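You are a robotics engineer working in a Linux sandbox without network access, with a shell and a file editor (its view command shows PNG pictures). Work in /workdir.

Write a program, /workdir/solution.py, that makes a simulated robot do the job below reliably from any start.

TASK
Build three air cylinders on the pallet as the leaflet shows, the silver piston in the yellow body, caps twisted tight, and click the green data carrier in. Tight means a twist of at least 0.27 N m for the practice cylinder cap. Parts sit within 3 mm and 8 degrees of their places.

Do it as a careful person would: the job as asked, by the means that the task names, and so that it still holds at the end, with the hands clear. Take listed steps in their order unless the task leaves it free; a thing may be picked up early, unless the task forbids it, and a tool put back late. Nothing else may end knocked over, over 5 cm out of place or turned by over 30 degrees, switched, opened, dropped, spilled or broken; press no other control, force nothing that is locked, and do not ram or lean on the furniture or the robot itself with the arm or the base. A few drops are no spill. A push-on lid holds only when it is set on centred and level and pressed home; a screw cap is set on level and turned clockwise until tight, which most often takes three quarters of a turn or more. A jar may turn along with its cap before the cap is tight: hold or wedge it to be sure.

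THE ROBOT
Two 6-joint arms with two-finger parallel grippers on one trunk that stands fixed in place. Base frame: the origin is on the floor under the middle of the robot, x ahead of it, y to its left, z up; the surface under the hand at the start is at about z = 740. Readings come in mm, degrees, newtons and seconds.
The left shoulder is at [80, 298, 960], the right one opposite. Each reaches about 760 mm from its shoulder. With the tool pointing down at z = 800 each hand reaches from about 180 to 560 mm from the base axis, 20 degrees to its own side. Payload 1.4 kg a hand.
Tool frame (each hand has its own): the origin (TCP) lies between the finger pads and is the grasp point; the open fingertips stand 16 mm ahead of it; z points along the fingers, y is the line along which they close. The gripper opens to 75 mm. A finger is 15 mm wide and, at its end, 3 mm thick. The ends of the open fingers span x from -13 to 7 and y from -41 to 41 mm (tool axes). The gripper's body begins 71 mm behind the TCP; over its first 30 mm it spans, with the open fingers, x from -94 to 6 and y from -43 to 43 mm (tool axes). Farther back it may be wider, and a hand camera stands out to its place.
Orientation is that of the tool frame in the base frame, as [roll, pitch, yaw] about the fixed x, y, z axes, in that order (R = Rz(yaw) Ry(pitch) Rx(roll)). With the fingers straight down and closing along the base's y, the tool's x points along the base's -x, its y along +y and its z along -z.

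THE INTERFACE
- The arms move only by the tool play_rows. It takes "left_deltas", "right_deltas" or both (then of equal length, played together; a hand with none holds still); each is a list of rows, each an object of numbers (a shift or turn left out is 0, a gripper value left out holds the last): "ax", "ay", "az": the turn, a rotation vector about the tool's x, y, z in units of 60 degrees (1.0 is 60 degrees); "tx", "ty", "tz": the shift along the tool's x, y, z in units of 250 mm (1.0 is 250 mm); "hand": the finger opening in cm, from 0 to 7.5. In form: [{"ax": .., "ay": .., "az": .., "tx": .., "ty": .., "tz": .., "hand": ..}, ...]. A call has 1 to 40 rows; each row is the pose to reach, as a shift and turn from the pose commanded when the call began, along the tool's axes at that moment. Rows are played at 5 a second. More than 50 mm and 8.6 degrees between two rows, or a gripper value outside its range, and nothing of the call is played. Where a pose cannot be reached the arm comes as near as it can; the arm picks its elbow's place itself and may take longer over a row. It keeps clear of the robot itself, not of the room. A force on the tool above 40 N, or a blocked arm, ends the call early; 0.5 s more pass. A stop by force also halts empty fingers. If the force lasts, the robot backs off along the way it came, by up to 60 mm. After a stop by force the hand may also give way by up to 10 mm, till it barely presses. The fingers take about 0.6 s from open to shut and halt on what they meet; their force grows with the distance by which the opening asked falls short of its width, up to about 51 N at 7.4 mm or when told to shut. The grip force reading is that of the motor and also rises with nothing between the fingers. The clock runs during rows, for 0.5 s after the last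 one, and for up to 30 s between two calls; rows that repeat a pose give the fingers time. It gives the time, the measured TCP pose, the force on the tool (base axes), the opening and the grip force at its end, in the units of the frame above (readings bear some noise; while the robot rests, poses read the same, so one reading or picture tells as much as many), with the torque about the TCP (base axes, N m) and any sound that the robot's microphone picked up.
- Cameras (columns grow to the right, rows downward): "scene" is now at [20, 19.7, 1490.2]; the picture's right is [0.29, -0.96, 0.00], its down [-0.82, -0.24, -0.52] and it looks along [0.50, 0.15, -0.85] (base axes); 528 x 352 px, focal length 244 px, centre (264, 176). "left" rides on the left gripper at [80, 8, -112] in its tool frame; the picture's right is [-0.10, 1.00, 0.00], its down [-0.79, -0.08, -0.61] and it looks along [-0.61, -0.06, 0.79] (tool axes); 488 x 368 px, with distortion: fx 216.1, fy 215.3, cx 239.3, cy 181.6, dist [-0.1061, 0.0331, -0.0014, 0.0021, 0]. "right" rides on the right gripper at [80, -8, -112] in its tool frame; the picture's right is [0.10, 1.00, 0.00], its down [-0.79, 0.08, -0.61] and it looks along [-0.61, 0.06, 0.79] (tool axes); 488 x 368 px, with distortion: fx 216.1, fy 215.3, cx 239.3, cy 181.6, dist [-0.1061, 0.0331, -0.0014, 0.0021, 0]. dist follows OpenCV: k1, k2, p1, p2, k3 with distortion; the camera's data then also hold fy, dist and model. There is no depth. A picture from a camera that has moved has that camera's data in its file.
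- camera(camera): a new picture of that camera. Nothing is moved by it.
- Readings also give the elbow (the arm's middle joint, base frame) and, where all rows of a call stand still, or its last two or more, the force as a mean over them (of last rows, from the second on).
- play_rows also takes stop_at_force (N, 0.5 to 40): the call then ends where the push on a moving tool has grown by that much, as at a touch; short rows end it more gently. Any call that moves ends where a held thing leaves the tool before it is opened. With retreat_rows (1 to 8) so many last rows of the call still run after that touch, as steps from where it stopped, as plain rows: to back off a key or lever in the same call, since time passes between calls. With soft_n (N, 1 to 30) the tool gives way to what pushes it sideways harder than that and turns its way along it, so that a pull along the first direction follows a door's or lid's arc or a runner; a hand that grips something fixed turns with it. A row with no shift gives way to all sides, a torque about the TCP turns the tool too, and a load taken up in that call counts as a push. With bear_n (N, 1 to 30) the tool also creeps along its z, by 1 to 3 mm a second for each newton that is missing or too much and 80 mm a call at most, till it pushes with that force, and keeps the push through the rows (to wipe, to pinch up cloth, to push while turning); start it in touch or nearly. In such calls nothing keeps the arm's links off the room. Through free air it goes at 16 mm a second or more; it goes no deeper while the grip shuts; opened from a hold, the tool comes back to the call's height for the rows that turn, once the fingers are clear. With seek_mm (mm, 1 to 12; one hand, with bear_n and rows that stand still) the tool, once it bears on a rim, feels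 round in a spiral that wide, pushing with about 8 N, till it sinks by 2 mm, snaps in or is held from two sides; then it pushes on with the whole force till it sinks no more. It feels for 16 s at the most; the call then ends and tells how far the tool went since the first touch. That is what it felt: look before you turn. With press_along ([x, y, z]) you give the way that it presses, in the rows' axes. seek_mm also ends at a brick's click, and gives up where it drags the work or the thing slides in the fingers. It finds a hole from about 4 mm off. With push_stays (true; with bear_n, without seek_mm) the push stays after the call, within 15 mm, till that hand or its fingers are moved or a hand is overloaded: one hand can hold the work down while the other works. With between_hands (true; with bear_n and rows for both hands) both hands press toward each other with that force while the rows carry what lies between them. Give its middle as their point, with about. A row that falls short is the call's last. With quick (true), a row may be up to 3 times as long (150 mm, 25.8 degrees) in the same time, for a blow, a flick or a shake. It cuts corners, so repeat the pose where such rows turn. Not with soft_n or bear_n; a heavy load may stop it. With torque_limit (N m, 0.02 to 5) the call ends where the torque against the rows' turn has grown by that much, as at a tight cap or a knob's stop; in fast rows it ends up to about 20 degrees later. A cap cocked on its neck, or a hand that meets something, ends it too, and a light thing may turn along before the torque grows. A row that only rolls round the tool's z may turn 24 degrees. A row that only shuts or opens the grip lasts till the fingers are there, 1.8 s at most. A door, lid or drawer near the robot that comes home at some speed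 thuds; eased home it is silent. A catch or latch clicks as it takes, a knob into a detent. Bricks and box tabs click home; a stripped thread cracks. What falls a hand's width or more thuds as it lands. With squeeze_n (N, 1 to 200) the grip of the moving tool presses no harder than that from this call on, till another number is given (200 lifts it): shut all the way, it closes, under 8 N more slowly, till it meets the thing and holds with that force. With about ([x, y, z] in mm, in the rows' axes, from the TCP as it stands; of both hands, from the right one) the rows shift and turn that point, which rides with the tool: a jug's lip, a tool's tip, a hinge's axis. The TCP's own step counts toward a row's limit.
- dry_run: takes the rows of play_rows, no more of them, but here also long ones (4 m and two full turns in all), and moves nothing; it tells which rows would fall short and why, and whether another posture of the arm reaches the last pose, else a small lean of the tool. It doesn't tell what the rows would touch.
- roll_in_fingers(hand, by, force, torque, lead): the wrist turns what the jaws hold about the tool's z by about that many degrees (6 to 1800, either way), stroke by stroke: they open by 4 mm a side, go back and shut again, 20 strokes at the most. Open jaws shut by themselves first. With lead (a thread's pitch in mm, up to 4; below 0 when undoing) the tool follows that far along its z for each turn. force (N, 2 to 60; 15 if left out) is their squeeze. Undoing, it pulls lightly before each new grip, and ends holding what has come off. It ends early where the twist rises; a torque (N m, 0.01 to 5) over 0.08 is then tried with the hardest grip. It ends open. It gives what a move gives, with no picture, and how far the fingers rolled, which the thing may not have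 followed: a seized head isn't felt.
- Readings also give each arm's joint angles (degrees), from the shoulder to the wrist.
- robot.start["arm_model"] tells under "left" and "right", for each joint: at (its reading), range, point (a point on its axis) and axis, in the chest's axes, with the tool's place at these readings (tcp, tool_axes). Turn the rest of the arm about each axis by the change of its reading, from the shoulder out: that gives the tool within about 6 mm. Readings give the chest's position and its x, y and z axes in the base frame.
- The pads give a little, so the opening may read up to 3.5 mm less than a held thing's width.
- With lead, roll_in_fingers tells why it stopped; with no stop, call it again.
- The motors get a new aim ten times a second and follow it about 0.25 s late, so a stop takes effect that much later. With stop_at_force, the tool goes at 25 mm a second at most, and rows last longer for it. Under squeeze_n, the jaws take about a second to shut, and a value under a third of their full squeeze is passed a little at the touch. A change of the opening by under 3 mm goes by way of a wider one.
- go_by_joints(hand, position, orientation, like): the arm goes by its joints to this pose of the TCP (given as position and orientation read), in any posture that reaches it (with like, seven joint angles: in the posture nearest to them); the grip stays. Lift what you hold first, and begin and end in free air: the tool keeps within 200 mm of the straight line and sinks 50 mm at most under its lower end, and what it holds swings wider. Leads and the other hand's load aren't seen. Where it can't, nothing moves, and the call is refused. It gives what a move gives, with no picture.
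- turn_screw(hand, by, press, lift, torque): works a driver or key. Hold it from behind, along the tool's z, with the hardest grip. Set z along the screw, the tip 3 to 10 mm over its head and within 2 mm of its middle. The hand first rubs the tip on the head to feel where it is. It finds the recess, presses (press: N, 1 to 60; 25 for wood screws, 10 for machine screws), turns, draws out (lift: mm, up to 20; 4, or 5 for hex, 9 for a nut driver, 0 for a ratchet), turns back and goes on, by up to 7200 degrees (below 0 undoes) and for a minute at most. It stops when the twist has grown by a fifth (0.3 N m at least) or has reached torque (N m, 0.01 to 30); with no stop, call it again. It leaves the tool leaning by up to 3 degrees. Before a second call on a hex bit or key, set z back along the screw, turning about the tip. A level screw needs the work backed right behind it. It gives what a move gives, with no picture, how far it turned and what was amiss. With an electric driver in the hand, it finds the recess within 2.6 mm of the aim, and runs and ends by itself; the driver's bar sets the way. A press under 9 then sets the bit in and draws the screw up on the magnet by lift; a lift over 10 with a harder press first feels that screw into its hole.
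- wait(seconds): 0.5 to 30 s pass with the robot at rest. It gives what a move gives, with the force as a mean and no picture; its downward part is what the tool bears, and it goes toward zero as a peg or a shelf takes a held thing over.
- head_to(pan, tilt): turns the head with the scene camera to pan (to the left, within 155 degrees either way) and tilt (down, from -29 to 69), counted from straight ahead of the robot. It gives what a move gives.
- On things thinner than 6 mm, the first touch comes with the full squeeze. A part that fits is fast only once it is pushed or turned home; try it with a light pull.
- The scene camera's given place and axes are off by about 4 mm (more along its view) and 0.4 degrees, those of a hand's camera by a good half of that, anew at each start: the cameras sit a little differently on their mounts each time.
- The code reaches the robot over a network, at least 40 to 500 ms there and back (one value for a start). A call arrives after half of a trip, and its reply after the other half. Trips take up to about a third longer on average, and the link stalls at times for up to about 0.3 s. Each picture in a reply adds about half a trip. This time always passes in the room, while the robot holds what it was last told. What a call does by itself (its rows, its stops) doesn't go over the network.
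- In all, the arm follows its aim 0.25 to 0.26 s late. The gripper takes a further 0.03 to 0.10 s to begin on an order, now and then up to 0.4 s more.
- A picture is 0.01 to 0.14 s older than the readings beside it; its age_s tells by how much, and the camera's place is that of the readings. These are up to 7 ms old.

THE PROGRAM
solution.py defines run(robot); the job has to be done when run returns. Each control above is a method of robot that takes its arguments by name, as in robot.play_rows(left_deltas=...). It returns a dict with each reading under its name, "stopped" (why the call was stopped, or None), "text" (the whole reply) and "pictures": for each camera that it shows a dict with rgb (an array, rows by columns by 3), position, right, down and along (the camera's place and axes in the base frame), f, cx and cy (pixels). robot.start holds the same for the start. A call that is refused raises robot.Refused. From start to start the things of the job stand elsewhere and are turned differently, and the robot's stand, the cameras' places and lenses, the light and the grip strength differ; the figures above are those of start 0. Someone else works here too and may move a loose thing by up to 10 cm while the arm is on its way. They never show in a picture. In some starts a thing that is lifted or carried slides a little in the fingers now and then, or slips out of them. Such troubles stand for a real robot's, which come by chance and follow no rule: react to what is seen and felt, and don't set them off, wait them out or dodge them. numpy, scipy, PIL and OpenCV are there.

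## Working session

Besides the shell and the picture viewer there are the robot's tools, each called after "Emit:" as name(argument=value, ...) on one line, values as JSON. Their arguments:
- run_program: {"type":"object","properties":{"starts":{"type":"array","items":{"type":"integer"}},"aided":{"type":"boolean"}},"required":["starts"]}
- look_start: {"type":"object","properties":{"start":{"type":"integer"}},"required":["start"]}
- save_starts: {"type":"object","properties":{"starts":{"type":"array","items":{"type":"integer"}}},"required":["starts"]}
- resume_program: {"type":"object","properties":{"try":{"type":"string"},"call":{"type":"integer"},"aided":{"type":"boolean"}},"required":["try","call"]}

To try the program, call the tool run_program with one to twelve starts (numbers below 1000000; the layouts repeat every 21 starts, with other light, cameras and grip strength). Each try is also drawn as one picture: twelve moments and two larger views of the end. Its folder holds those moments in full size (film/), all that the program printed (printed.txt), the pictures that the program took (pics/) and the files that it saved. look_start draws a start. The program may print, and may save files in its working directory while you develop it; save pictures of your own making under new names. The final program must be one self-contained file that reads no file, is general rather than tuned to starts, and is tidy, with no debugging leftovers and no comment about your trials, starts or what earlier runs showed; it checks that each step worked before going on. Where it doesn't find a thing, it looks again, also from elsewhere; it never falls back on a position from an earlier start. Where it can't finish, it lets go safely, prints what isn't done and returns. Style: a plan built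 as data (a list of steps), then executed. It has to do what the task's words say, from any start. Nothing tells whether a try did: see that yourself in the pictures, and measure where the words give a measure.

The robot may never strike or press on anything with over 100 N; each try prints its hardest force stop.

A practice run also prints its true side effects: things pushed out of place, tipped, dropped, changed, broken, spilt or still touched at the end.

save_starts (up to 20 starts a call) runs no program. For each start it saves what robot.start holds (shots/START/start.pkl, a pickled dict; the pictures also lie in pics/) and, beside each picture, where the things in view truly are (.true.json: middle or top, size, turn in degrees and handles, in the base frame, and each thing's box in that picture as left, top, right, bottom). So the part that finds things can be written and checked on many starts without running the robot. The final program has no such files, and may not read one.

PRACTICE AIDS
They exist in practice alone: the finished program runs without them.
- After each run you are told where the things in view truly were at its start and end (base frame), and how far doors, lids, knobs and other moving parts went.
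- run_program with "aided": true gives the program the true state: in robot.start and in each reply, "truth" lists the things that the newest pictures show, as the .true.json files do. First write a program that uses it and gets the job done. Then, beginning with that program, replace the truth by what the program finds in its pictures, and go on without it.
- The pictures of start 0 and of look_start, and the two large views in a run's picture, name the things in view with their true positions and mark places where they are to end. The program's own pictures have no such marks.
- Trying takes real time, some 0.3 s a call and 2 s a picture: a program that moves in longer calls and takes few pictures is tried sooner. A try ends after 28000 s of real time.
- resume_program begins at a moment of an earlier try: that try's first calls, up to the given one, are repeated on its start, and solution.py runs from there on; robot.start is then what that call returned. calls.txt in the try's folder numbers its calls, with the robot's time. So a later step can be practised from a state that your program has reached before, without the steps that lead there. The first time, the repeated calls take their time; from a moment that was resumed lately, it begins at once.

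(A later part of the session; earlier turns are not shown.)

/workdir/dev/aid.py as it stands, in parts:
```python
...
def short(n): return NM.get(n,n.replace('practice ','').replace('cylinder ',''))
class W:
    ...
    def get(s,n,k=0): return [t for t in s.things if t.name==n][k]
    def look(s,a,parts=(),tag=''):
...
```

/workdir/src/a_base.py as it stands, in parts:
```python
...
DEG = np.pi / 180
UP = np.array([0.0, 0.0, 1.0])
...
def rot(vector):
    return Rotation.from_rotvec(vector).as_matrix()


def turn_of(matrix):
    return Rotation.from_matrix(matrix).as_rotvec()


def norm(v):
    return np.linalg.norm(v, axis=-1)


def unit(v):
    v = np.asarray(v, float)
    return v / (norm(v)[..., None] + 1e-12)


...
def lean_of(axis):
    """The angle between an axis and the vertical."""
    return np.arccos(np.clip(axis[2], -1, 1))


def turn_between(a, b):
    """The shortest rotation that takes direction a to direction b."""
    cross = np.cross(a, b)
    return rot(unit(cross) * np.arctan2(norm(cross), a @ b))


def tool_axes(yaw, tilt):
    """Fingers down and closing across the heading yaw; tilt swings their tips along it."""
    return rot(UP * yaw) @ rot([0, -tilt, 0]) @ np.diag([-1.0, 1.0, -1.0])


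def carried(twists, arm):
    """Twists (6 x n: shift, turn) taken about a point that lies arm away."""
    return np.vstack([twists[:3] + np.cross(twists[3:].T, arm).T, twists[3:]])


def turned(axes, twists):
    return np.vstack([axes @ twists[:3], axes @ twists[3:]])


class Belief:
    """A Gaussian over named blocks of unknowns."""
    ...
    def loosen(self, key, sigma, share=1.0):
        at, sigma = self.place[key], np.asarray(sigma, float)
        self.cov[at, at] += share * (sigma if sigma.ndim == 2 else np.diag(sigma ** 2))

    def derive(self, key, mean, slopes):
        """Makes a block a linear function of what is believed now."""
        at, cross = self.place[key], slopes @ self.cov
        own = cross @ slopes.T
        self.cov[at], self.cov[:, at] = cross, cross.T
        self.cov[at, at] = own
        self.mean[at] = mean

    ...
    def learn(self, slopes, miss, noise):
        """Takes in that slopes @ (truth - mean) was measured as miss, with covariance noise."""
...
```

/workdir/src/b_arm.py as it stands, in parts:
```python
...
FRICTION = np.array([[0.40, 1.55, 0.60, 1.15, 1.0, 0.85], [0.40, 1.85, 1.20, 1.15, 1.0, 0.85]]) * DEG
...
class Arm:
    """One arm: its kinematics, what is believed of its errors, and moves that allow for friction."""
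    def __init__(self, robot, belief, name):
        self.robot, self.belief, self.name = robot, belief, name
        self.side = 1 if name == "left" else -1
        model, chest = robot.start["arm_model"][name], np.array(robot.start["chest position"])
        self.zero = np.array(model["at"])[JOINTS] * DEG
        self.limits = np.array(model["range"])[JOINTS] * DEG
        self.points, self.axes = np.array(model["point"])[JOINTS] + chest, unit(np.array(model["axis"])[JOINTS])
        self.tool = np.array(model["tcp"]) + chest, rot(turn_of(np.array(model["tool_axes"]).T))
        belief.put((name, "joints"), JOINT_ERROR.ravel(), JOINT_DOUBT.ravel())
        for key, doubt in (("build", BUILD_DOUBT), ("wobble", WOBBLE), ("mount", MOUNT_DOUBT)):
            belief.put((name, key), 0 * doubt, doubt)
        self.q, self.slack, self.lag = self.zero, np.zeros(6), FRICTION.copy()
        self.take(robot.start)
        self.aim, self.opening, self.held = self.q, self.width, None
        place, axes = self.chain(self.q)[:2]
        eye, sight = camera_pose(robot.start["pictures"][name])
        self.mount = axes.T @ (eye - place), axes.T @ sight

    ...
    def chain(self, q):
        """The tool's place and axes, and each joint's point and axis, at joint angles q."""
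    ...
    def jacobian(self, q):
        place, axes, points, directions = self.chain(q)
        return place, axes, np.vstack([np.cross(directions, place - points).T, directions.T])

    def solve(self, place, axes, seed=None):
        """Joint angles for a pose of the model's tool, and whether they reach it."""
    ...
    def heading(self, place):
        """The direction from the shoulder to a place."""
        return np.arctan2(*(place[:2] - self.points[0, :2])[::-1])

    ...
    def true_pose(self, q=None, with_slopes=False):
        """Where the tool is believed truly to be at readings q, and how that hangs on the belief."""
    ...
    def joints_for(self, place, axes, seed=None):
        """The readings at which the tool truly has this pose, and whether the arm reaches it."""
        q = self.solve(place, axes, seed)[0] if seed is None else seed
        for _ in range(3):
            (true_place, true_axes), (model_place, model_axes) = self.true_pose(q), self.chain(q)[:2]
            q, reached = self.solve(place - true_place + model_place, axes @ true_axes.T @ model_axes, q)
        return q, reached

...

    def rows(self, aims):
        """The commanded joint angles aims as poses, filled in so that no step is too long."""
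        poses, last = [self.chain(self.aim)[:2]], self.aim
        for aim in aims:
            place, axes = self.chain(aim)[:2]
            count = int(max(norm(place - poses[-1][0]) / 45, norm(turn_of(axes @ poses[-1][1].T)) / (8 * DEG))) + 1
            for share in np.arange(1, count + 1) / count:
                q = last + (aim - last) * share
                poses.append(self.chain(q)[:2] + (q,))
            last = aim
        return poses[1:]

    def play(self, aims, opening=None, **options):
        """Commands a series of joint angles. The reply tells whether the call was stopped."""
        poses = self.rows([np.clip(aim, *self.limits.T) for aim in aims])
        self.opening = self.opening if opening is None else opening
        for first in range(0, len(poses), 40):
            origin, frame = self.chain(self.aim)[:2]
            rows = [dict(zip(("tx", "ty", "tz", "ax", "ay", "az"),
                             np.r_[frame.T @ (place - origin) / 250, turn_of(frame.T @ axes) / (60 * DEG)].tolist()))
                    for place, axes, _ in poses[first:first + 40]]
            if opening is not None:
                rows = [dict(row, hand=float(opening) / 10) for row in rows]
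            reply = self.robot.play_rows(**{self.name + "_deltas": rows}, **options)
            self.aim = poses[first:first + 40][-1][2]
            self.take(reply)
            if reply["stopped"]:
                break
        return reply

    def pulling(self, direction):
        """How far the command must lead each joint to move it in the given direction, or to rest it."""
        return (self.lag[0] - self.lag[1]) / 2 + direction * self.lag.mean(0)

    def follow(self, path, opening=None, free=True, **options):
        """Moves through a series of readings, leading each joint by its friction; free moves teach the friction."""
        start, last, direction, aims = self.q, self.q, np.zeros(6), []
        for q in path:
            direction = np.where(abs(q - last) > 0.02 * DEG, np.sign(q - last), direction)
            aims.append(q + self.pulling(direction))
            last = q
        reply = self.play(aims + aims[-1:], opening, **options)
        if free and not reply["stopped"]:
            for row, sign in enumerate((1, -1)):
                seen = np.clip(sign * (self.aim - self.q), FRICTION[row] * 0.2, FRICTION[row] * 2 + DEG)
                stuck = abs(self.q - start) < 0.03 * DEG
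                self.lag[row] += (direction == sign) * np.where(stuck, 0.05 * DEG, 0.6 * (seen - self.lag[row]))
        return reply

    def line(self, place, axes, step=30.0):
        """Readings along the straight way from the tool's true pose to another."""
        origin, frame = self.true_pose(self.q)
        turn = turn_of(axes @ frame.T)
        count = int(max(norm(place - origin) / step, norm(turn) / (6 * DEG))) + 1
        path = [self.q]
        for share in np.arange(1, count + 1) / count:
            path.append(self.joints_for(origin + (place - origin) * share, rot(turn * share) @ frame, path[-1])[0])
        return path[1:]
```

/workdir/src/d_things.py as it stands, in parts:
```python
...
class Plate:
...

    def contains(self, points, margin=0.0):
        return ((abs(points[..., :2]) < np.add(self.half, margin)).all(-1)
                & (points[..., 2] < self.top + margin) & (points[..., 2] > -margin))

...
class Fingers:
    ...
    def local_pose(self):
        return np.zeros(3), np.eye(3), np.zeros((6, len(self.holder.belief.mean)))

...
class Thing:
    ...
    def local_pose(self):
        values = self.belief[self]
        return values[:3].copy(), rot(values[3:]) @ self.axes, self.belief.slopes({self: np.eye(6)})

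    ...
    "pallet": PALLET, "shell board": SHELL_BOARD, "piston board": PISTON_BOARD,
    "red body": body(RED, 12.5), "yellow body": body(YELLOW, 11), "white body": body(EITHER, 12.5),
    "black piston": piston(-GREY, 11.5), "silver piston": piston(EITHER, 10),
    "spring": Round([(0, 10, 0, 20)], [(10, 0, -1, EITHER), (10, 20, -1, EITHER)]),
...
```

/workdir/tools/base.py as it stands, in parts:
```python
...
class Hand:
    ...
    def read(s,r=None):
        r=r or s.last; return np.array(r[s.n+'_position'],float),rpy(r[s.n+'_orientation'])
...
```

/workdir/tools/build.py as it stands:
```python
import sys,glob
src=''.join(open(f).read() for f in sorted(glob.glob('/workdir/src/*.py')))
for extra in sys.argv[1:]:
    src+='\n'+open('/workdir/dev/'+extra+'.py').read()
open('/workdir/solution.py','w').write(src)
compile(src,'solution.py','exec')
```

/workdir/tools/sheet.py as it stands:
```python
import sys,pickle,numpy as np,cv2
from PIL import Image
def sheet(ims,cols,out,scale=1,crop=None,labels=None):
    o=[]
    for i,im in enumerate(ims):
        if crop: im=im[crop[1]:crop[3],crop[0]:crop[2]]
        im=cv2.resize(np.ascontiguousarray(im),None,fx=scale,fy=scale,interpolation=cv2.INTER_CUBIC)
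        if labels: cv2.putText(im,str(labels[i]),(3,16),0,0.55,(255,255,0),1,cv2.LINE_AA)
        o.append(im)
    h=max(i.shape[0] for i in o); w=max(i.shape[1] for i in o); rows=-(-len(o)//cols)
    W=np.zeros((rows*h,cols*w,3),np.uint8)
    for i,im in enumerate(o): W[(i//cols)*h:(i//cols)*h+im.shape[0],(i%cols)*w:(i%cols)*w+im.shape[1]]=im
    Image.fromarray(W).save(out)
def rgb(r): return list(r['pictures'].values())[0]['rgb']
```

View /workdir/tmp/a.png

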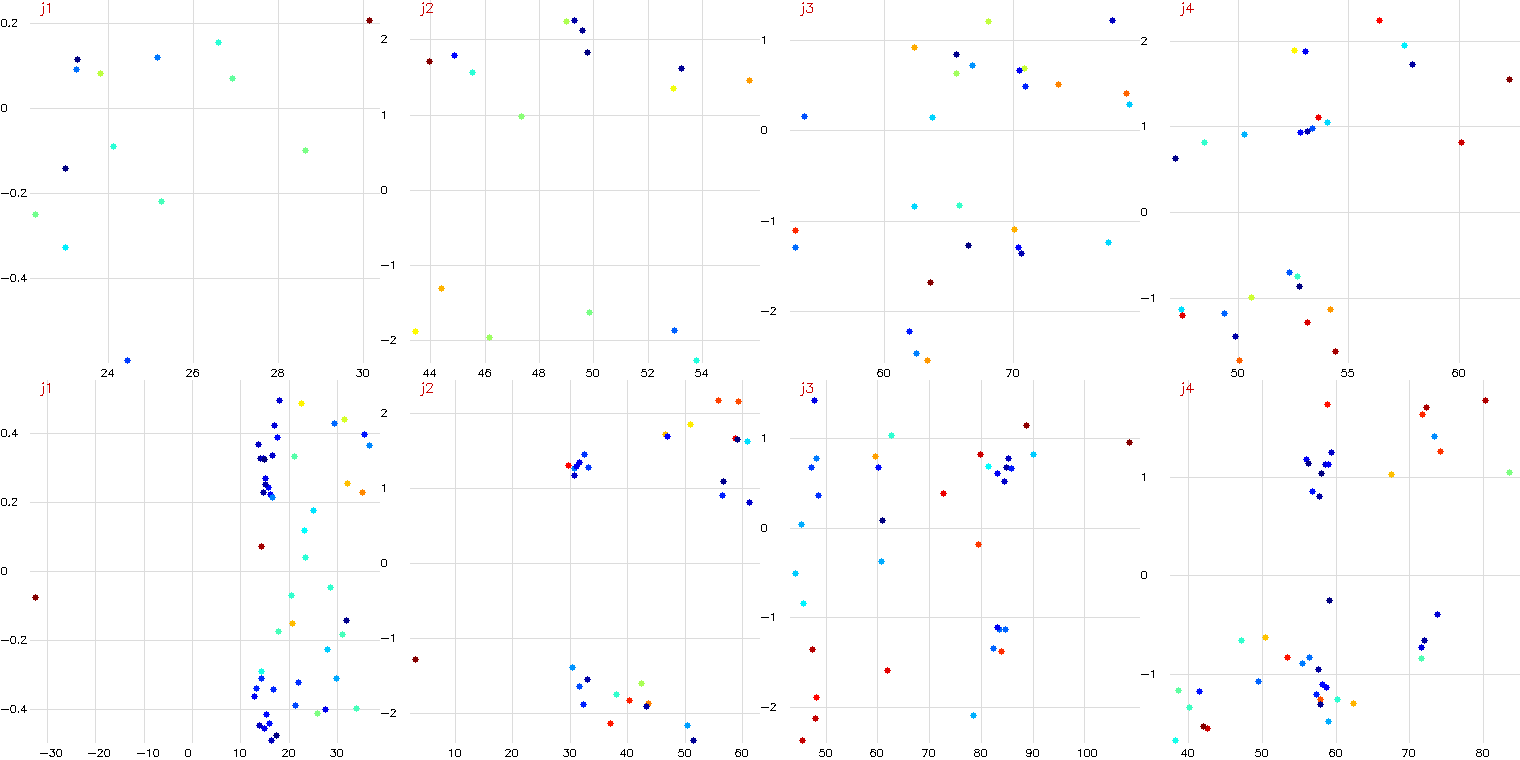

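```bash
cd /workdir; cat > dev/e2.py <<'E'
def run(robot):
    B=Belief(); a=Arm(robot,B,'left'); S=np.array([500,200,880.]); hd=a.heading(S)
    q=a.solve(S,tool_axes(hd,10*DEG))[0]; print(q/DEG); a.follow([q])
    d=np.array([0,.5,-1,.5,0,0])*DEG
    for mode in range(3):
        a.play([q-4*d]*2); a.play([q+4*d]*2)
        for k in range(14):
            aim=q+(4+.25*(k+1))*d
            w=np.array([0,0,0,0,.6,.6])*DEG
            a.play([[aim]*2,[aim+w,aim-w,aim+w,aim-w,aim],[aim]*8][mode])
            print(mode,k,(a.aim-a.q)/DEG,a.force)
    # single joints
    for j in (2,3):
        e=np.eye(6)[j]*DEG; a.play([q-4*e]*2); a.play([q+3*e]*2)
        for k in range(12):
            a.play([q+(3+.2*(k+1))*e]*2); print('j',j+1,k,(a.aim-a.q)/DEG)
E
python tools/build.py e2 log
```

```text
(no output)
```

Emit:
run_program(starts=[3])

```text
start 3: the program ran to its end; ended at 0 s after 1 calls; force stops 0; side effects: none; picture: runs/008_start3/film.png
truly, at the start (base frame, mm): practice pallet middle [493.0, 73.0, 754.0], turned -90.0 degrees; red practice cylinder body middle [570.0, 502.0, 755.0], turned 139.0 degrees; black practice piston middle [402.0, -234.0, 754.0], turned -65.0 degrees; yellow practice cylinder body middle [390.0, 423.0, 755.0], turned 60.0 degrees; silver practice piston middle [635.0, -163.0, 754.0], turned 60.0 degrees; practice spring middle [370.0, -15.0, 750.0], turned 28.0 degrees; white practice cylinder body middle [658.0, 376.0, 755.0], turned 46.0 degrees; black practice piston middle [444.0, -280.0, 754.0], turned 72.0 degrees; practice spring middle [393.0, 70.0, 750.0], turned 173.0 degrees; practice cylinder cap middle [558.0, 416.0, 768.0], turned -89.0 degrees; practice cylinder cap middle [560.0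, 340.0, 768.0], turned -89.0 degrees; practice cylinder cap middle [562.0, 264.0, 768.0], turned -89.0 degrees; data carrier middle [604.0, -205.0, 750.0], turned -91.0 degrees; cylinder shell board middle [518.0, 339.0, 753.0], turned -89.0 degrees
truly, at the end (base frame, mm): practice pallet middle [493.0, 73.0, 754.0], turned -90.0 degrees; red practice cylinder body middle [570.0, 502.0, 755.0], turned 139.0 degrees; black practice piston middle [402.0, -234.0, 754.0], turned -65.0 degrees; yellow practice cylinder body middle [390.0, 423.0, 755.0], turned 60.0 degrees; silver practice piston middle [635.0, -163.0, 754.0], turned 60.0 degrees; practice spring middle [370.0, -15.0, 750.0], turned 28.0 degrees; white practice cylinder body middle [658.0, 376.0, 755.0], turned 46.0 degrees; black practice piston middle [444.0, -280.0, 754.0], turned 72.0 degrees; practice spring middle [393.0, 70.0, 750.0], turned 173.0 degrees; practice cylinder cap middle [558.0, 416.0, 768.0], turned -89.0 degrees; practice cylinder cap middle [560.0, 340.0, 768.0], turned -89.0 degrees; practice cylinder cap middle [562.0, 264.0, 768.0], turned -89.0 degrees; data carrier middle [604.0, -205.0, 750.0], turned -91.0 degrees; cylinder shell board middle [518.0, 339.0, 753.0], turned -89.0 degrees
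[12.83 43.63 66.22 60.15 90.01  0.01]
Traceback (most recent call last):
  File "solution.py", line 763, in run
    try: _run(L)
         ~~~~^^^
  File "solution.py", line 733, in run
    q=a.solve(S,tool_axes(hd,10*DEG))[0]; print(q/DEG); a.follow([q])
                                                        ~~~~~~~~^^^^^
  File "solution.py", line 302, in follow
    reply = self.play(aims + aims[-1:], opening, **options)
  File "solution.py", line 284, in play
    reply = self.robot.play_rows(**{self.name + "_deltas": rows}, **options)
  File "solution.py", line 755, in call
    try: r=getattr(s.r,name)(**kw)
           ~~~~~~~~~~~~~~~~~^^^^^^
Refused: row 8 steps farther than a row can; nothing moved

calls 2 cpu 0
```

```bash
cd /workdir; python - <<'E'
s=open('src/b_arm.py').read()
i=s.index('    def rows(self')
j=s.index('    def play(self')
s=s[:i]+'''    def rows(self, aims):
        """The commanded joint angles aims with their poses, filled in so that no step is too long."""
        poses = [self.chain(self.aim)[:2] + (self.aim,)]
        for aim in aims:
            place, axes, last = poses[-1]
            for count in range(1, 200):
                steps = [self.chain(q)[:2] + (q,) for q in np.linspace(last, aim, count + 1)]
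                longest = max(max(norm(b[0] - a[0]) / 48, norm(turn_of(b[1] @ a[1].T)) / (8.3 * DEG))
                              for a, b in zip(steps, steps[1:]))
                if longest < 1:
                    break
            poses += steps[1:]
        return poses[1:]

'''.replace("            place, axes, last = poses[-1]\n            for count in range(1, 200):\n","            count, longest = 1, 1.0\n            while longest >= 1:\n                count = int(np.ceil(count * longest))\n").replace("np.linspace(last,","np.linspace(poses[-1][2],").replace("                if longest < 1:\n                    break\n","")+s[j:]
s=s.replace("count = int(np.ceil(count * longest))","count = int(count * longest) + 1").replace("count, longest = 1, 1.0","count, longest = 0, 1.0")
open('src/b_arm.py','w').write(s)
E
sed -n '/def rows/,/def play/p' src/b_arm.py; python tools/build.py e2 log
```

```text
    def rows(self, aims):
        """The commanded joint angles aims with their poses, filled in so that no step is too long."""
        poses = [self.chain(self.aim)[:2] + (self.aim,)]
        for aim in aims:
            count, longest = 0, 1.0
            while longest >= 1:
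                count = int(count * longest) + 1
                steps = [self.chain(q)[:2] + (q,) for q in np.linspace(poses[-1][2], aim, count + 1)]
                longest = max(max(norm(b[0] - a[0]) / 48, norm(turn_of(b[1] @ a[1].T)) / (8.3 * DEG))
                              for a, b in zip(steps, steps[1:]))
            poses += steps[1:]
        return poses[1:]

    def play(self, aims, opening=None, **options):
```

Emit:
run_program(starts=[3], aided=true)

```text
start 3: the program ran to its end; ended at 109 s after 77 calls; force stops 0; side effects: none; picture: runs/009_start3/film.png
truly, at the start (base frame, mm): practice pallet middle [493.0, 73.0, 754.0], turned -90.0 degrees; red practice cylinder body middle [570.0, 502.0, 755.0], turned 139.0 degrees; black practice piston middle [402.0, -234.0, 754.0], turned -65.0 degrees; yellow practice cylinder body middle [390.0, 423.0, 755.0], turned 60.0 degrees; silver practice piston middle [635.0, -163.0, 754.0], turned 60.0 degrees; practice spring middle [370.0, -15.0, 750.0], turned 28.0 degrees; white practice cylinder body middle [658.0, 376.0, 755.0], turned 46.0 degrees; black practice piston middle [444.0, -280.0, 754.0], turned 72.0 degrees; practice spring middle [393.0, 70.0, 750.0], turned 173.0 degrees; practice cylinder cap middle [558.0, 416.0, 768.0], turned -89.0 degrees; practice cylinder cap middle [560.0, 340.0, 768.0], turned -89.0 degrees; practice cylinder cap middle [562.0, 264.0, 768.0], turned -89.0 degrees; data carrier middle [604.0, -205.0, 750.0], turned -91.0 degrees; cylinder shell board middle [518.0, 339.0, 753.0], turned -89.0 degrees
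truly, at the end (base frame, mm): practice pallet middle [493.0, 73.0, 754.0], turned -90.0 degrees; red practice cylinder body middle [570.0, 502.0, 755.0], turned 139.0 degrees; black practice piston middle [402.0, -234.0, 754.0], turned -65.0 degrees; yellow practice cylinder body middle [390.0, 423.0, 755.0], turned 60.0 degrees; silver practice piston middle [635.0, -163.0, 754.0], turned 60.0 degrees; practice spring middle [370.0, -15.0, 750.0], turned 28.0 degrees; white practice cylinder body middle [658.0, 376.0, 755.0], turned 46.0 degrees; black practice piston middle [444.0, -280.0, 754.0], turned 72.0 degrees; practice spring middle [393.0, 70.0, 750.0], turned 173.0 degrees; practice cylinder cap middle [558.0, 416.0, 768.0], turned -89.0 degrees; practice cylinder cap middle [560.0, 340.0, 768.0], turned -89.0 degrees; practice cylinder cap middle [562.0, 264.0, 768.0], turned -89.0 degrees; data carrier middle [604.0, -205.0, 750.0], turned -91.0 degrees; cylinder shell board middle [518.0, 339.0, 753.0], turned -89.0 degrees; air cylinder leaflet middle [729.0, 80.0, 873.0], turned -87.0 degrees; piston and spring board middle [510.0, -155.0, 747.0], turned -90.0 degrees
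 2.3  -2.7]
1 5 [-0.21  1.9  -1.6   1.1   0.46 -0.22] [-5.8  1.8 -0.3]
1 6 [-0.2   1.87 -1.67  1.1   0.46 -0.21] [-12.8   2.6  -2.5]
1 7 [-0.25  1.71 -1.38  1.07  0.47 -0.16] [-7.2  1.2 -0.8]
1 8 [-0.19  1.81 -1.53  1.13  0.46 -0.2 ] [-7.5  1.5 -0.6]
1 9 [-0.19  1.9  -1.76  1.26  0.46 -0.2 ] [-9.5  1.7 -1.8]
1 10 [-0.17  2.01 -1.95  1.34  0.46 -0.18] [-10.6   1.8  -2.4]
1 11 [-0.14  1.71 -1.21  0.9   0.47 -0.16] [-3.8  1.1 -0.4]
1 12 [-0.18  1.78 -1.33  0.94  0.48 -0.09] [-7.6  0.7 -1.3]
1 13 [-0.13  1.91 -1.55  1.05  0.47 -0.14] [-5.5  0.9  0.2]
2 0 [-0.15  2.05 -1.63  1.18  0.47 -0.16] [-11.5   2.9  -1.1]
2 1 [-0.19  2.18 -1.99  1.42  0.48 -0.1 ] [-11.5   2.7  -2.3]
2 2 [-0.13  2.08 -1.78  1.21  0.47 -0.14] [-13.3   2.7  -2.7]
2 3 [-0.18  1.97 -1.57  1.1   0.46 -0.19] [-12.6   2.6  -2.8]
2 4 [-0.18  2.16 -1.91  1.35  0.46 -0.19] [-12.1   3.4  -2.8]
2 5 [-0.17  2.23 -2.07  1.44  0.46 -0.18] [-11.8   2.8  -1.1]
2 6 [-0.18  2.02 -1.61  1.09  0.36 -0.19] [-12.4   2.9  -1.7]
2 7 [-0.19  2.2  -1.95  1.34  0.36 -0.2 ] [-12.3   2.2  -2. ]
2 8 [-0.11  2.06 -1.92  1.37  0.37 -0.13] [-13.3   2.2  -3.2]
2 9 [-0.11  2.13 -2.06  1.43  0.38 -0.12] [-12.9   2.3  -1.4]
2 10 [-0.16  2.13 -1.75  1.23  0.37 -0.17] [-12.5   2.7  -2.4]
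2 11 [-0.15  2.2  -1.88  1.29  0.37 -0.16] [-11.1   1.9  -2.8]
2 12 [-0.15  2.26 -2.03  1.37  0.37 -0.16] [-11.    1.3  -2.2]
2 13 [-0.15  2.33 -2.15  1.42  0.37 -0.16] [-11.7   2.3  -2. ]
j 3 0 [-0.09 -1.3   0.88 -1.08  0.39 -0.11]
j 3 1 [-0.1  -1.16  0.41 -0.95  0.39 -0.12]
j 3 2 [-0.1  -1.26  0.72 -1.07  0.39 -0.12]
j 3 3 [-0.07 -1.16  0.13 -0.97  0.39 -0.09]
j 3 4 [-0.13 -1.11  0.03 -0.82  0.29 -0.15]
j 3 5 [-0.14 -1.09  0.19 -0.8   0.29 -0.15]
j 3 6 [-0.1  -1.18  0.51 -0.94  0.39 -0.12]
j 3 7 [-0.1  -1.11  0.38 -0.88  0.29 -0.11]
j 3 8 [-0.07 -1.09  0.56 -0.87  0.3  -0.09]
j 3 9 [-0.1  -1.09  0.12 -0.93  0.3  -0.11]
j 3 10 [-0.09 -1.09  0.31 -0.92  0.3  -0.1 ]
j 3 11 [-0.09 -1.04  0.41 -0.87  0.3  -0.11]
j 4 0 [-0.07 -0.94 -0.96  1.1   0.29 -0.08]
j 4 1 [-0.01 -0.93 -1.    0.82  0.39 -0.13]
j 4 2 [-0.04 -0.99 -0.85  0.94  0.4  -0.05]
j 4 3 [-0.06 -1.02 -0.75  1.07  0.39 -0.07]
j 4 4 [-0.07 -0.97 -0.75  0.82  0.39 -0.09]
j 4 5 [ 0.   -0.9  -0.83  1.12  0.39 -0.11]
j 4 6 [ 0.01 -0.85 -0.96  1.22  0.39 -0.1 ]
j 4 7 [-0.03 -0.87 -0.9   1.27  0.4  -0.05]
j 4 8 [-0.1  -0.8  -0.93  1.13  0.29 -0.11]
j 4 9 [ 0.02 -0.92 -0.78  0.91  0.39 -0.09]
j 4 10 [-0.02 -0.84 -0.85  1.19  0.4  -0.03]
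j 4 11 [-0.11 -0.85 -0.8   0.95  0.29 -0.12]
calls 78 cpu 0
```

```bash
cd /workdir; head -21 runs/009_start3/printed.txt
```

```text
[12.83 43.63 66.22 60.15 90.01  0.01]
0 0 [-0.31  1.35 -0.97  0.93  0.64 -0.32] [-14.    2.6  -2.9]
0 1 [-0.3   1.45 -1.18  1.04  0.64 -0.31] [-12.3   2.2  -3.8]
0 2 [-0.38  1.59 -1.28  0.99  0.52 -0.39] [-13.    2.5  -3.1]
0 3 [-0.37  1.7  -1.47  1.08  0.52 -0.38] [-12.3   2.8  -3. ]
0 4 [-0.32  1.7  -1.52  1.22  0.53 -0.33] [-12.7   1.6  -2.9]
0 5 [-0.31  1.81 -1.73  1.33  0.54 -0.31] [-12.4   2.7  -2.6]
0 6 [-0.3   1.91 -1.91  1.41  0.54 -0.31] [-12.9   3.1  -2.4]
0 7 [-0.29  1.6  -1.36  1.17  0.54 -0.29] [-12.2   1.6  -2.4]
0 8 [-0.27  1.7  -1.58  1.28  0.54 -0.28] [-10.9   1.9  -1.9]
0 9 [-0.29  1.73 -1.57  1.24  0.54 -0.29] [-13.7   2.7  -2.8]
0 10 [-0.3   1.73 -1.54  1.21  0.54 -0.31] [-13.1   2.   -2.4]
0 11 [-0.3   1.83 -1.67  1.25  0.54 -0.3 ] [-13.8   3.6  -1.4]
0 12 [-0.28  2.   -1.89  1.29  0.54 -0.28] [-13.5   2.6  -3. ]
0 13 [-0.26  1.74 -1.36  1.02  0.54 -0.27] [-13.4   3.   -2.3]
1 0 [-0.27  1.69 -1.41  1.12  0.44 -0.28] [-6.3  1.1 -0.5]
1 1 [-0.29  1.58 -1.33  1.05  0.44 -0.3 ] [-9.1  1.4 -1. ]
1 2 [-0.25  1.72 -1.48  1.17  0.45 -0.25] [-10.7   2.2  -2.1]
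1 3 [-0.26  1.68 -1.17  0.89  0.44 -0.27] [-6.2  0.6 -0.5]
1 4 [-0.25  1.81 -1.45  1.04  0.47 -0.17] [-11.4   2.3  -2.7]
1 5 [-0.21  1.9  -1.6   1.1   0.46 -0.22] [-5.8  1.8 -0.3]
```

```bash
cd /workdir; python - <<'E'
s=open('src/b_arm.py').read()
i=s.index('    def pulling(self')
s=s[:i]+'''    def pulling(self, direction):
        """How far the command must lead each joint to move it in the given direction, or to rest it."""
        return (self.lag[0] - self.lag[1]) / 2 + direction * self.lag.mean(0)

    def leading(self, path):
        """Commands that take the joints through a series of readings in spite of their friction."""
        last, lead, aims = self.q, self.aim - self.q, []
        for q in path:
            way = np.where(abs(q - last) > 0.02 * DEG, np.sign(q - last), 0)
            taut = (way == self.way) & (abs(q - self.q) < 2 * DEG) & (abs(lead - self.pulling(way)) < 0.5 * DEG)
            lead = np.where((way == 0) | taut, lead, self.pulling(way))
            self.way, last = np.where(way == 0, self.way, way), q
            aims.append(q + lead)
        return aims

    def follow(self, path, opening=None, free=True, **options):
        """Moves through a series of readings. Moves through free air teach the friction."""
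        start, aims = self.q, self.leading(path)
        reply = self.play(aims + aims[-1:], opening, **options)
        if free and not reply["stopped"]:
            for row, sign in enumerate((1, -1)):
                seen = np.clip(sign * (self.aim - self.q), FRICTION[row] * 0.2, FRICTION[row] * 2 + 0.5 * DEG)
                moved = (self.way == sign) & (sign * (self.q - start) > 0.15 * DEG)
                self.lag[row] += 0.3 * moved * (seen - self.lag[row])
        return reply

    def line(self, place, axes, step=30.0):
        """Readings along the straight way from the tool's true pose to another."""
        origin, frame = self.true_pose(self.q)
        turn = turn_of(axes @ frame.T)
        count = int(max(norm(place - origin) / step, norm(turn) / (6 * DEG))) + 1
        path = [self.q]
        for share in np.arange(1, count + 1) / count:
            path.append(self.joints_for(origin + (place - origin) * share, rot(turn * share) @ frame, path[-1])[0])
        return path[1:]

    def go(self, place, axes, opening=None, step=30.0):
        return self.follow(self.line(place, axes, step), opening)

    def shift(self, by, step=5.0, free=True):
        place, axes = self.true_pose(self.q)
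        return self.follow(self.line(place + by, axes, step), free=free)

    def trim(self, place, axes, point, across=0.4, height=1.5):
        """Brings a point of the tool to where the pose would put it; the fine part is left to the wrist."""
        target = place + axes @ point
        for attempt in range(7):
            at, frame = self.true_pose()
            miss, turn = np.r_[target - at - frame @ point], turn_of(axes @ frame.T)
            if abs(miss[2]) < height and norm(miss[:2]) < across * (1 + attempt / 6):
                break
            slopes = carried(self.jacobian(self.q)[2], frame @ point)
            step = np.zeros(6)
            step[3:5] = np.linalg.solve(slopes[:2, 3:5], miss[:2])
            left = np.r_[miss, turn] - slopes @ step
            if attempt < 4 and (abs(left[2]) > height or norm(left[3:5]) > 1.5 * DEG):
                step = np.linalg.solve(slopes, np.r_[miss, turn])
            elif norm(miss[:2]) < across:
                break
            self.follow([self.q + step * (abs(step) > 0.05 * DEG)])
        self.trimmed = attempt, miss

    def grip(self, opening, squeeze=200):
        """Sets the fingers and gives them time."""
        return self.play([self.aim] * 2, opening, squeeze_n=squeeze)
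'''
s=s.replace("self.q, self.slack, self.lag = self.zero, np.zeros(6), FRICTION.copy()","self.q, self.slack, self.way, self.lag = self.zero, np.zeros(6), np.zeros(6), FRICTION.copy()")
open('src/b_arm.py','w').write(s)
s=open('src/d_things.py').read()
s=s.replace('''    def contains(self, points, margin=0.0):
        place, axes = self.pose()''','''    def hand_to(self, holder):
        """From now on the thing rides with this arm's tool, or stays in the room if that is None."""
        place, axes, slopes = self.pose(with_slopes=True)
        if holder:
            origin, frame, tool_slopes = holder.true_pose(with_slopes=True)
            slopes = turned(frame.T, slopes - carried(tool_slopes, place - origin))
            place, axes = (place - origin) @ frame, frame.T @ axes
        self.holder, self.axes = holder, axes
        self.belief.derive(self, np.r_[place, 0, 0, 0], slopes)

    def contains(self, points, margin=0.0):
        place, axes = self.pose()''')
open('src/d_things.py','w').write(s)
E
cat >> dev/aid.py <<'E'
    def tilt_for(s,a,p,yawoff=0):
        for t in range(0,55,3):
            q,ok=a.joints_for(p,tool_axes(a.heading(p)+yawoff,t*DEG))
            if ok and q[2]>36*DEG: return t*DEG
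    def travel(s,a,p,ax,opening=None,z=880):
        o,f=a.true_pose(a.q); path=[]
        if o[2]<z-20: a.go(np.r_[o[:2]-unit(o[:2]-a.points[0,:2])*10,z],f)
        a.follow([a.joints_for(np.r_[p[:2]-unit(p[:2]-a.points[0,:2])*25,z],ax)[0]],opening); a.go(p,ax)
    def tr(s,th):
        p=th.pose()[0]+th.pose()[1][:,2]*th.shape.top/2
        c=[t for t in s.truth if short(t['name'])==th.name]
        if not c: return 'unseen'
        t=min(c,key=lambda t:norm(t['centre']-p)); return '%s est-true %s tilt %s est %.1f z %s yaw %s'%(th.name,p-t['centre'],t['tilt'],lean_of(th.pose()[1][:,2])/DEG,t['foot_top_z'],t['yaw'])
    def pick(s,a,th,tipz,tilt,opening,squeeze=30,yawoff=0):
        c=th.pose()[0]; ax=tool_axes(a.heading(c)+yawoff,tilt); tip=np.array([0,0,13.])
        pose=lambda up:(th.pose()[0]+UP*(tipz+4+up)-ax@tip,ax)
        s.travel(a,*pose(th.shape.top-tipz+25),opening=75); s.look(a,[th],'hover')
        a.go(*pose(th.shape.top-tipz+5),opening=opening); s.look(a,[th],'near')
        a.trim(*pose(th.shape.top-tipz+5),tip,1.0,3); a.go(*pose(0),step=8); a.trim(*pose(0),tip,.7,1.0); print('trim',a.trimmed)
        r=a.grip(0,squeeze); th.hand_to(a); print('grip',a.width,r[a.name+'_gripper_force'],th.local_pose()[0])
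        p,A,sl=th.local_pose(); mid=p+A[:,2]*(tipz+4)
        s.B.loosen(th,[.5,2,.3,2*DEG,1*DEG,0]); H=np.vstack([carried(sl,mid-p)[1],np.cross(A[:,2],[0,1,0])@sl[3:]])
        s.B.learn(H,np.array([-mid[1],-A[1,2]]),np.diag([.2,.5*DEG])**2)
        a.shift(UP*40,10); s.look(a,[th],'held'); print(s.tr(th),th.local_pose()[0])
    def over(s,a,th,target,yaw):
        p,A,_=th.local_pose(); f=tool_axes(yaw,np.arccos(-A[2,2])*np.sign(-A[0,2])*-1 if 0 else 0)
        f=tool_axes(yaw,0); f=turn_between(f@A[:,2],UP)@f
        return target-f@p,f,p
E
cat > dev/e3.py <<'E'
def run(robot):
    w=W(robot); a=w.arms['left']; pal=w.get('pallet')
    def seat(x,y,z): p,A=pal.pose(); return p+A@[x,y,z]
    def state(tag,th,base): print(tag,'foot',th.pose()[0]-base,'F',a.force,'w',a.width,a.reply['stopped'],[l for l in a.reply['text'].split('\n') if 'sound' in l or 'hear' in l])
    def put(th,base,rim,depth,rel,extra=(),off=np.zeros(3),push=5):
        yaw=a.heading(base())
        w.travel(a,*w.over(a,th,base()+UP*(rim+30),yaw)[:2]); w.look(a,[th]+list(extra),'over')
        a.go(*w.over(a,th,base()+UP*(rim+8),yaw)[:2],step=10); w.look(a,[th]+list(extra),'over2'); print(w.tr(th))
        a.trim(*w.over(a,th,base()+UP*(rim+4)+off,yaw)); print('trim',a.trimmed); state('above',th,base())
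        a.shift(-UP*(th.pose()[0][2]-base()[2]-rim+3),2,free=False); state('in',th,base())
        a.shift(-UP*(th.pose()[0][2]-base()[2]-rim+depth),2,free=False); state('down',th,base())
        w.look(a,[],'down'); print(w.tr(th))
        a.grip(rel); th.hand_to(None); th.put(base(),np.eye(3),[1,1,2,0,0,0]); a.shift(UP*45,10); a.grip(75); w.look(a,[],'after'); print(w.tr(th))
    wb=w.get('white body'); base=lambda:seat(76,14,22)
    t=max(w.tilt_for(a,base()+UP*60),w.tilt_for(a,wb.pose()[0]+UP*50)); print('tilt',t/DEG)
    w.pick(a,wb,14,t,68); put(wb,base,4,9,62)
    w.look(a,[wb],'body'); print(w.tr(wb)); base=lambda:wb.pose()[0]
    ps=min([x for x in w.things if x.name=='black piston'],key=lambda x:-x.pose()[0][1])
    w.pick(a,ps,18,t,30); put(ps,base,26,14,16,[wb])
    sp=min([x for x in w.things if x.name=='spring'],key=lambda x:norm(x.pose()[0]-[374,209,740]))
    w.pick(a,sp,11,t,40); put(sp,base,32,15,26,[wb])
    cap=min([x for x in w.things if x.name=='cap'],key=lambda x:x.pose()[0][1])
    t=max(t,w.tilt_for(a,cap.pose()[0]+UP*50)); w.pick(a,cap,7.5,t,62); put(cap,base,32,16,62,[wb])
    dc=w.get('carrier'); base=lambda:seat(0,-40,19)
    w.pick(a,dc,10,0,40); put(dc,base,7,22,35)
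E
python tools/build.py aid e3 log
```

```text
(no output)
```

Emit:
run_program(starts=[0], aided=true)

```text
start 0: the program ran to its end; ended at 254 s after 167 calls; force stops 1, the hardest at 40 N; side effects: none; picture: runs/010_start0/film.png
truly, at the start (base frame, mm): practice pallet middle [490.0, 135.0, 754.0], turned -90.0 degrees; red practice cylinder body middle [558.0, 531.0, 755.0], turned -24.0 degrees; black practice piston middle [477.0, -264.0, 754.0], turned -2.0 degrees; practice spring middle [374.0, 209.0, 750.0], turned -38.0 degrees; yellow practice cylinder body middle [393.0, 520.0, 755.0], turned -164.0 degrees; silver practice piston middle [608.0, 6.0, 754.0], turned -43.0 degrees; practice spring middle [584.0, 194.0, 750.0], turned 44.0 degrees; white practice cylinder body middle [389.0, 378.0, 755.0], turned 120.0 degrees; black practice piston middle [402.0, -17.0, 754.0], turned 133.0 degrees; practice spring middle [361.0, -37.0, 750.0], turned 171.0 degrees; practice cylinder cap middle [552.0, 461.0, 768.0], turned -90.0 degrees; practice cylinder cap middle [552.0, 385.0, 768.0], turned -90.0 degrees; practice cylinder cap middle [552.0, 309.0, 768.0], turned -90.0 degrees; data carrier middle [361.0, 157.0, 750.0], turned 161.0 degrees; cylinder shell board middle [510.0, 385.0, 753.0], turned -90.0 degrees; piston and spring board middle [519.0, -116.0, 747.0], turned -88.0 degrees
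truly, at the end (base frame, mm): practice pallet middle [490.0, 135.0, 754.0], turned -90.0 degrees; red practice cylinder body middle [558.0, 531.0, 755.0], turned -24.0 degrees; black practice piston middle [477.0, -264.0, 754.0], turned -2.0 degrees; yellow practice cylinder body middle [393.0, 520.0, 755.0], turned -164.0 degrees; silver practice piston middle [608.0, 6.0, 754.0], turned -43.0 degrees; practice spring middle [584.0, 194.0, 750.0], turned 44.0 degrees; white practice cylinder body middle [504.0, 60.0, 777.0], turned 78.0 degrees; practice spring middle [361.0, -37.0, 750.0], turned 171.0 degrees; practice cylinder cap middle [504.0, 61.0, 792.0], turned -119.0 degrees; data carrier middle [452.0, 135.0, 776.0], turned 170.0 degrees; piston and spring board middle [519.0, -116.0, 747.0], turned -88.0 degrees; cylinder shell board middle [510.0, 385.0, 753.0], turned -90.0 degrees; air cylinder leaflet middle [760.0, 204.0, 873.0], turned -86.0 degrees
6, -0.12, -0.18]))
grip 46.8 30.4 [ 2.39 -0.09 24.19]
look held  pallet q0.70 n106 s1 [-0.5  0.1 -0.5] shell  q0.54 n82 s10 [0.4 1.1 0.2] cap q0.58 n64 s0 [0.  0.1 0.2]
cap est-true [0.51 0.99 0.46] tilt 1 est 0.9 z [793.0, 806.0] yaw -90.0 [ 2.1  -0.01 23.82]
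look over  pallet q0.66 n160 s1 [0.  0.  0.4] cap q0.58 n64 s1 [-0.   0.1  0.2] white  q0.63 n100 s5 [0.2 0.3 0. ]
look over2  pallet q0.70 n154 s1 [-0.2 -0.7 -0.3] cap q0.63 n64 s0 [-0.   0.   0.2] white  q0.67 n74 s3 [ 0.2  0.1 -0. ]
cap est-true [-2.23 -3.84  1.83] tilt 0 est 0.2 z [800.0, 812.0] yaw -119.0
trim (6, array([ 1.6 , -1.2 ,  5.41]))
above foot [ 0.95  0.12 30.89] F [ 6.7 -5.3 -1.3] w 46.8 None []
in foot [ 2.63  0.92 28.83] F [-8.4  4.1  0.7] w 46.8 None []
down foot [ 3.1   0.28 26.  ] F [ 8.4 -5.8  9.4] w 46.8 None []
look down  pallet q0.77 n132 s3 [-0.3  0.5  1.1]
cap est-true [-1.8  -3.02  1.89] tilt 0 est 0.6 z [788.0, 800.0] yaw -120.0
look after  pallet q0.66 n124 s1 [ 0.4 -0.4  0.1]
cap est-true [ -2.19  -2.12 -21.35] tilt 0 est 0.0 z [785.0, 797.0] yaw -119.0
look hover  pallet q0.88 n77 s3 [-1.1  0.4  1. ] shell  q0.67 n95 s3 [-0.2  0.1  0.8] carrie q0.43 n46 s9 [-1.5  0.7  0.1]
look near  pallet q0.87 n52 s1 [-0.3  0.5  0.1] shell  q0.64 n81 s1 [-0.1 -0.   0.3] carrie q0.25 n46 s5 [-1.1  0.5 -0.1]
trim (1, array([-0.24,  0.38,  0.37]))
grip 18.5 29.2 [-1.05  0.22 25.82]
look held  pallet q0.89 n76 s1 [ 0.5 -0.9  0.2] shell  q0.68 n95 s0 [-0.1  0.1 -0.1] carrie q0.80 n18 s19 [-0.4 -3.7 -1.5]
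carrier est-true [-3.72  0.54 -0.75] tilt 0 est 0.3 z [778.0, 797.0] yaw 161.0 [ 3.06  0.01 27.14]
look over  pallet q0.89 n205 s1 [-0.4 -0.7  0.1] shell  q0.53 n74 s2 [0.  0.1 0.5] carrie q0.85 n19 s0 [-0.  -0.1  0. ]
look over2  pallet q0.84 n200 s8 [ 0.3  1.7 -0.3] shell  q0.50 n57 s1 [-0.1 -0.1  0.2] carrie q0.80 n20 s0 [-0.  -0.  -0.1]
carrier est-true [-2.12 -1.22  0.16] tilt 1 est 0.2 z [774.0, 794.0] yaw 163.0
trim (6, array([-0.71, -0.33, -0.59]))
above foot [ 0.71  0.33 11.59] F [ 0.7 -0.9 -2.1] w 18.7 None []
in foot [ 2.64 -1.32  8.09] F [-0.8 -0.2  3.9] w 18.7 None []
down foot [ 3.2  -1.62  7.63] F [-1.9 -0.3 11.8] w 18.7 None []
look down  pallet q0.87 n197 s3 [-0.3 -0.2  0.9] shell  q0.43 n53 s3 [-0.1 -0.   0.5]
carrier est-true [-2.01 -1.56 -1.02] tilt 0 est 0.9 z [768.0, 787.0] yaw 163.0
look after  pallet q0.79 n212 s2 [-0.  -1.  -0.7] shell  q0.52 n66 s1 [ 0.1  0.2 -0. ]
carrier est-true [-0.9  -2.55 -7.44] tilt 34 est 0.0 z [761.0, 791.0] yaw 170.0
calls 168 cpu 12
```

```bash
cd /workdir; head -62 runs/010_start0/printed.txt | cut -c1-220; python - <<'E'
import sys; sys.path.insert(0,'tools')
from sheet import *
L=pickle.load(open('runs/010_start0/log.pkl','rb'))
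P=[r['pictures'][k['camera']]['rgb'][::-1,::-1] for n,k,r in L if n=='camera' and k['camera']!='scene']
sheet(P,8,'tmp/a.png',scale=1.5,crop=(170,140,330,290),labels=list(range(len(P))))
E
```

```text
tilt 9.0
look hover  pallet q0.91 n153 s2 [ 0.3  2.4 11.1] shell  q0.70 n87 s34 [ 7.1 -3.  -9.5] white  q0.66 n133 s28 [ 2.7 -1.   0. ]
look near  pallet q0.82 n127 s6 [-1.4 -0.8 -0.7] shell  q0.71 n85 s4 [ 0.5 -0.3 -0. ] white  q0.73 n132 s8 [ 0.6 -0.3  0.6]
trim (5, array([ 0.99, -0.61,  0.18]))
grip 46.8 28.9 [ 2.96 -0.05 30.03]
look held  pallet q0.84 n140 s6 [-0.5  2.8  1.6] shell  q0.73 n77 s2 [ 0.6  0.1 -0.4] white  q0.66 n85 s5 [-0.1  0.2  1.7]
white body est-true [-1.71  2.38 -0.54] tilt 0 est 1.2 z [781.0, 811.0] yaw 120.0 [ 0.4  -0.08 30.88]
look over  pallet q0.71 n182 s5 [-3.6 -0.2  3.9] white  q0.71 n89 s2 [-0.1  0.2  0.8]
look over2  pallet q0.76 n150 s3 [-0.6  0.9  0.1] white  q0.77 n89 s1 [-0.   0.1  0.5]
white body est-true [-2.79 -3.36  2.6 ] tilt 1 est 0.5 z [771.0, 802.0] yaw 78.0
trim (3, array([ 0.57,  0.18, -1.15]))
above foot [-0.57 -0.18  9.15] F [-8.7  3.5  3.9] w 46.8 None []
in foot [ 0.08 -0.55  8.74] F [-4.9  2.1  6.4] w 46.8 None []
down foot [ 0.34 -0.45  7.94] F [ 5.7 -4.4 10.2] w 46.8 None []
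look down  pallet q0.77 n151 s1 [-0.2 -0.1  0.6]
white body est-true [-2.82 -2.62  2.32] tilt 1 est 0.2 z [768.0, 798.0] yaw 78.0
look after  pallet q0.66 n158 s1 [0.5 0.3 0.3]
white body est-true [ 1.03 -4.54  0.02] tilt 0 est 0.0 z [762.0, 792.0] yaw 77.0
look body  pallet q0.69 n161 s0 [-0.  -0.1  0.1] white  q0.70 n135 s8 [-0.1 -0.9 -3.2]
white body est-true [-0.95 -3.15  1.45] tilt 0 est 0.0 z [762.0, 792.0] yaw 77.0
look hover  pallet q0.89 n123 s2 [ 1.7 -0.9 -1.6] black  q0.18 n69 s1 [-0.   0.6  0.4]
look near  pallet q0.84 n105 s10 [-1.3  1.3  0.8] black  q0.16 n69 s1 [-0.7 -0.1 -0.4]
trim (4, array([ 0.03, -1.16,  0.4 ]))
grip 8.2 35.7 [ 4.74 -2.26 34.79]
look held  pallet q0.87 n131 s2 [-0.1  0.4  1.1] black  q0.61 n31 s1 [-0.1  0.9  0.5]
black piston est-true [-4.21 -4.37 -0.22] tilt 0 est 0.2 z [778.0, 805.0] yaw 133.0 [ 3.08 -0.18 34.92]
look over  pallet q0.63 n138 s9 [-0.8 -3.3  0.9] black  q0.56 n30 s0 [-0.   0.   0.1] white  q0.71 n114 s0 [ 0.1 -0.1 -0. ]
look over2  pallet q0.66 n163 s8 [ 0.4  1.8 -0.9] black  q0.49 n31 s0 [-0.1 -0.  -0. ] white  q0.67 n104 s2 [-0.  -0.1 -0.3]
black piston est-true [-1.43 -4.45  2.25] tilt 1 est 0.8 z [790.0, 817.0] yaw 147.0
trim (6, array([ 2.04, -1.59, -1.12]))
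above foot [-1.2   1.22 30.56] F [ 4.8 -2.8 -0.8] w 8.4 None []
in foot [ 0.45 -0.01 21.69] F [ 4.3 -3.7  1.9] w 8.4 None []
down foot [ 0.56  0.08 11.7 ] F [ 5.8 -2.9  1.8] w 8.4 None []
look down  pallet q0.72 n157 s1 [-0.2  1.  -0. ]
black piston est-true [-1.23 -4.49  1.29] tilt 0 est 0.3 z [773.0, 801.0] yaw 147.0
look after  pallet q0.66 n158 s2 [0.1 1.  0.8]
black piston est-true [-1.3  -4.09 -1.62] tilt 0 est 0.0 z [766.0, 793.0] yaw 145.0
look hover  pallet q0.86 n99 s10 [-3.3 -0.9  1.1] shell  q0.62 n102 s0 [ 0.   0.2 -0.1] spring q0.52 n51 s0 [ 0.3 -0.1  0.1]
look near  shell  q0.67 n115 s6 [-1.2  0.1  0.4] spring q0.48 n51 s0 [ 0.1 -0.   0. ]
trim (3, array([ 0.89, -0.03,  0.69]))
grip 18.7 30.1 [ 2.18  0.31 26.88]
look held  pallet q0.90 n62 s1 [0.3 1.1 0.5] shell  q0.68 n145 s3 [-0.7  0.2  0.4] spring q0.66 n22 s4 [-0.3 -1.5 -0.5]
spring est-true [-1.88  1.22 -0.88] tilt 1 est 0.6 z [777.0, 797.0] yaw -38.0 [ 2.94 -0.11 27.57]
look over  pallet q0.65 n157 s2 [0.3 1.2 1.1] spring q0.54 n24 s0 [-0.  -0.1  0.2] white  q0.72 n118 s1 [ 0.1 -0.  -0. ]
look over2  pallet q0.69 n155 s3 [-0.4 -0.6 -0.8] spring q0.63 n23 s1 [-0.  -0.2 -0. ] white  q0.69 n95 s2 [ 0.1 -0.2 -0.1]
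spring est-true [-1.56 -3.06  2.51] tilt 1 est 0.6 z [795.0, 816.0] yaw -50.0
trim (1, array([ 0.13, -0.27,  1.28]))
above foot [-0.13  0.27 34.72] F [-3.7  3.   0.5] w 18.7 None []
in foot [ 1.35  0.36 30.05] F [ 0.8 -0.8  2.3] w 18.7 None []
down foot [ 1.04  0.97 17.44] F [ 1.4 -1.1  2.5] w 18.7 None []
look down  pallet q0.81 n137 s1 [ 0.1  0.6 -0.3]
spring est-true [-1.47 -3.09  2.32] tilt 1 est 0.7 z [778.0, 798.0] yaw -50.0
look after  pallet q0.66 n162 s0 [0.1 0.4 0.3]
spring est-true [-3.34 -5.01 -7.53] tilt 0 est 0.0 z [770.0, 791.0] yaw -50.0
look hover  pallet q0.67 n100 s2 [-0.9 -0.5 -1.2] shell  q0.45 n85 s25 [0.6 2.3 0.6] cap q0.75 n82 s20 [1.1 2.  0.5]
look near  pallet q0.76 n95 s1 [-0.2 -0.1 -0.3] shell  q0.45 n71 s14 [0.  1.1 1.2] cap q0.74 n82 s0 [0.1 0.  0.1]
trim (4, array([ 0.86, -0.12, -0.18]))
grip 46.8 30.4 [ 2.39 -0.09 24.19]
look held  pallet q0.70 n106 s1 [-0.5  0.1 -0.5] shell  q0.54 n82 s10 [0.4 1.1 0.2] cap q0.58 n64 s0 [0.  0.1 0.2]
cap est-true [0.51 0.99 0.46] tilt 1 est 0.9 z [793.0, 806.0] yaw -90.0 [ 2.1  -0.01 23.82]
look over  pallet q0.66 n160 s1 [0.  0.  0.4] cap q0.58 n64 s1 [-0.   0.1  0.2] white  q0.63 n100 s5 [0.2 0.3 0. ]
look over2  pallet q0.70 n154 s1 [-0.2 -0.7 -0.3] cap q0.63 n64 s0 [-0.   0.   0.2] white  q0.67 n74 s3 [ 0.2  0.1 -0. ]
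```

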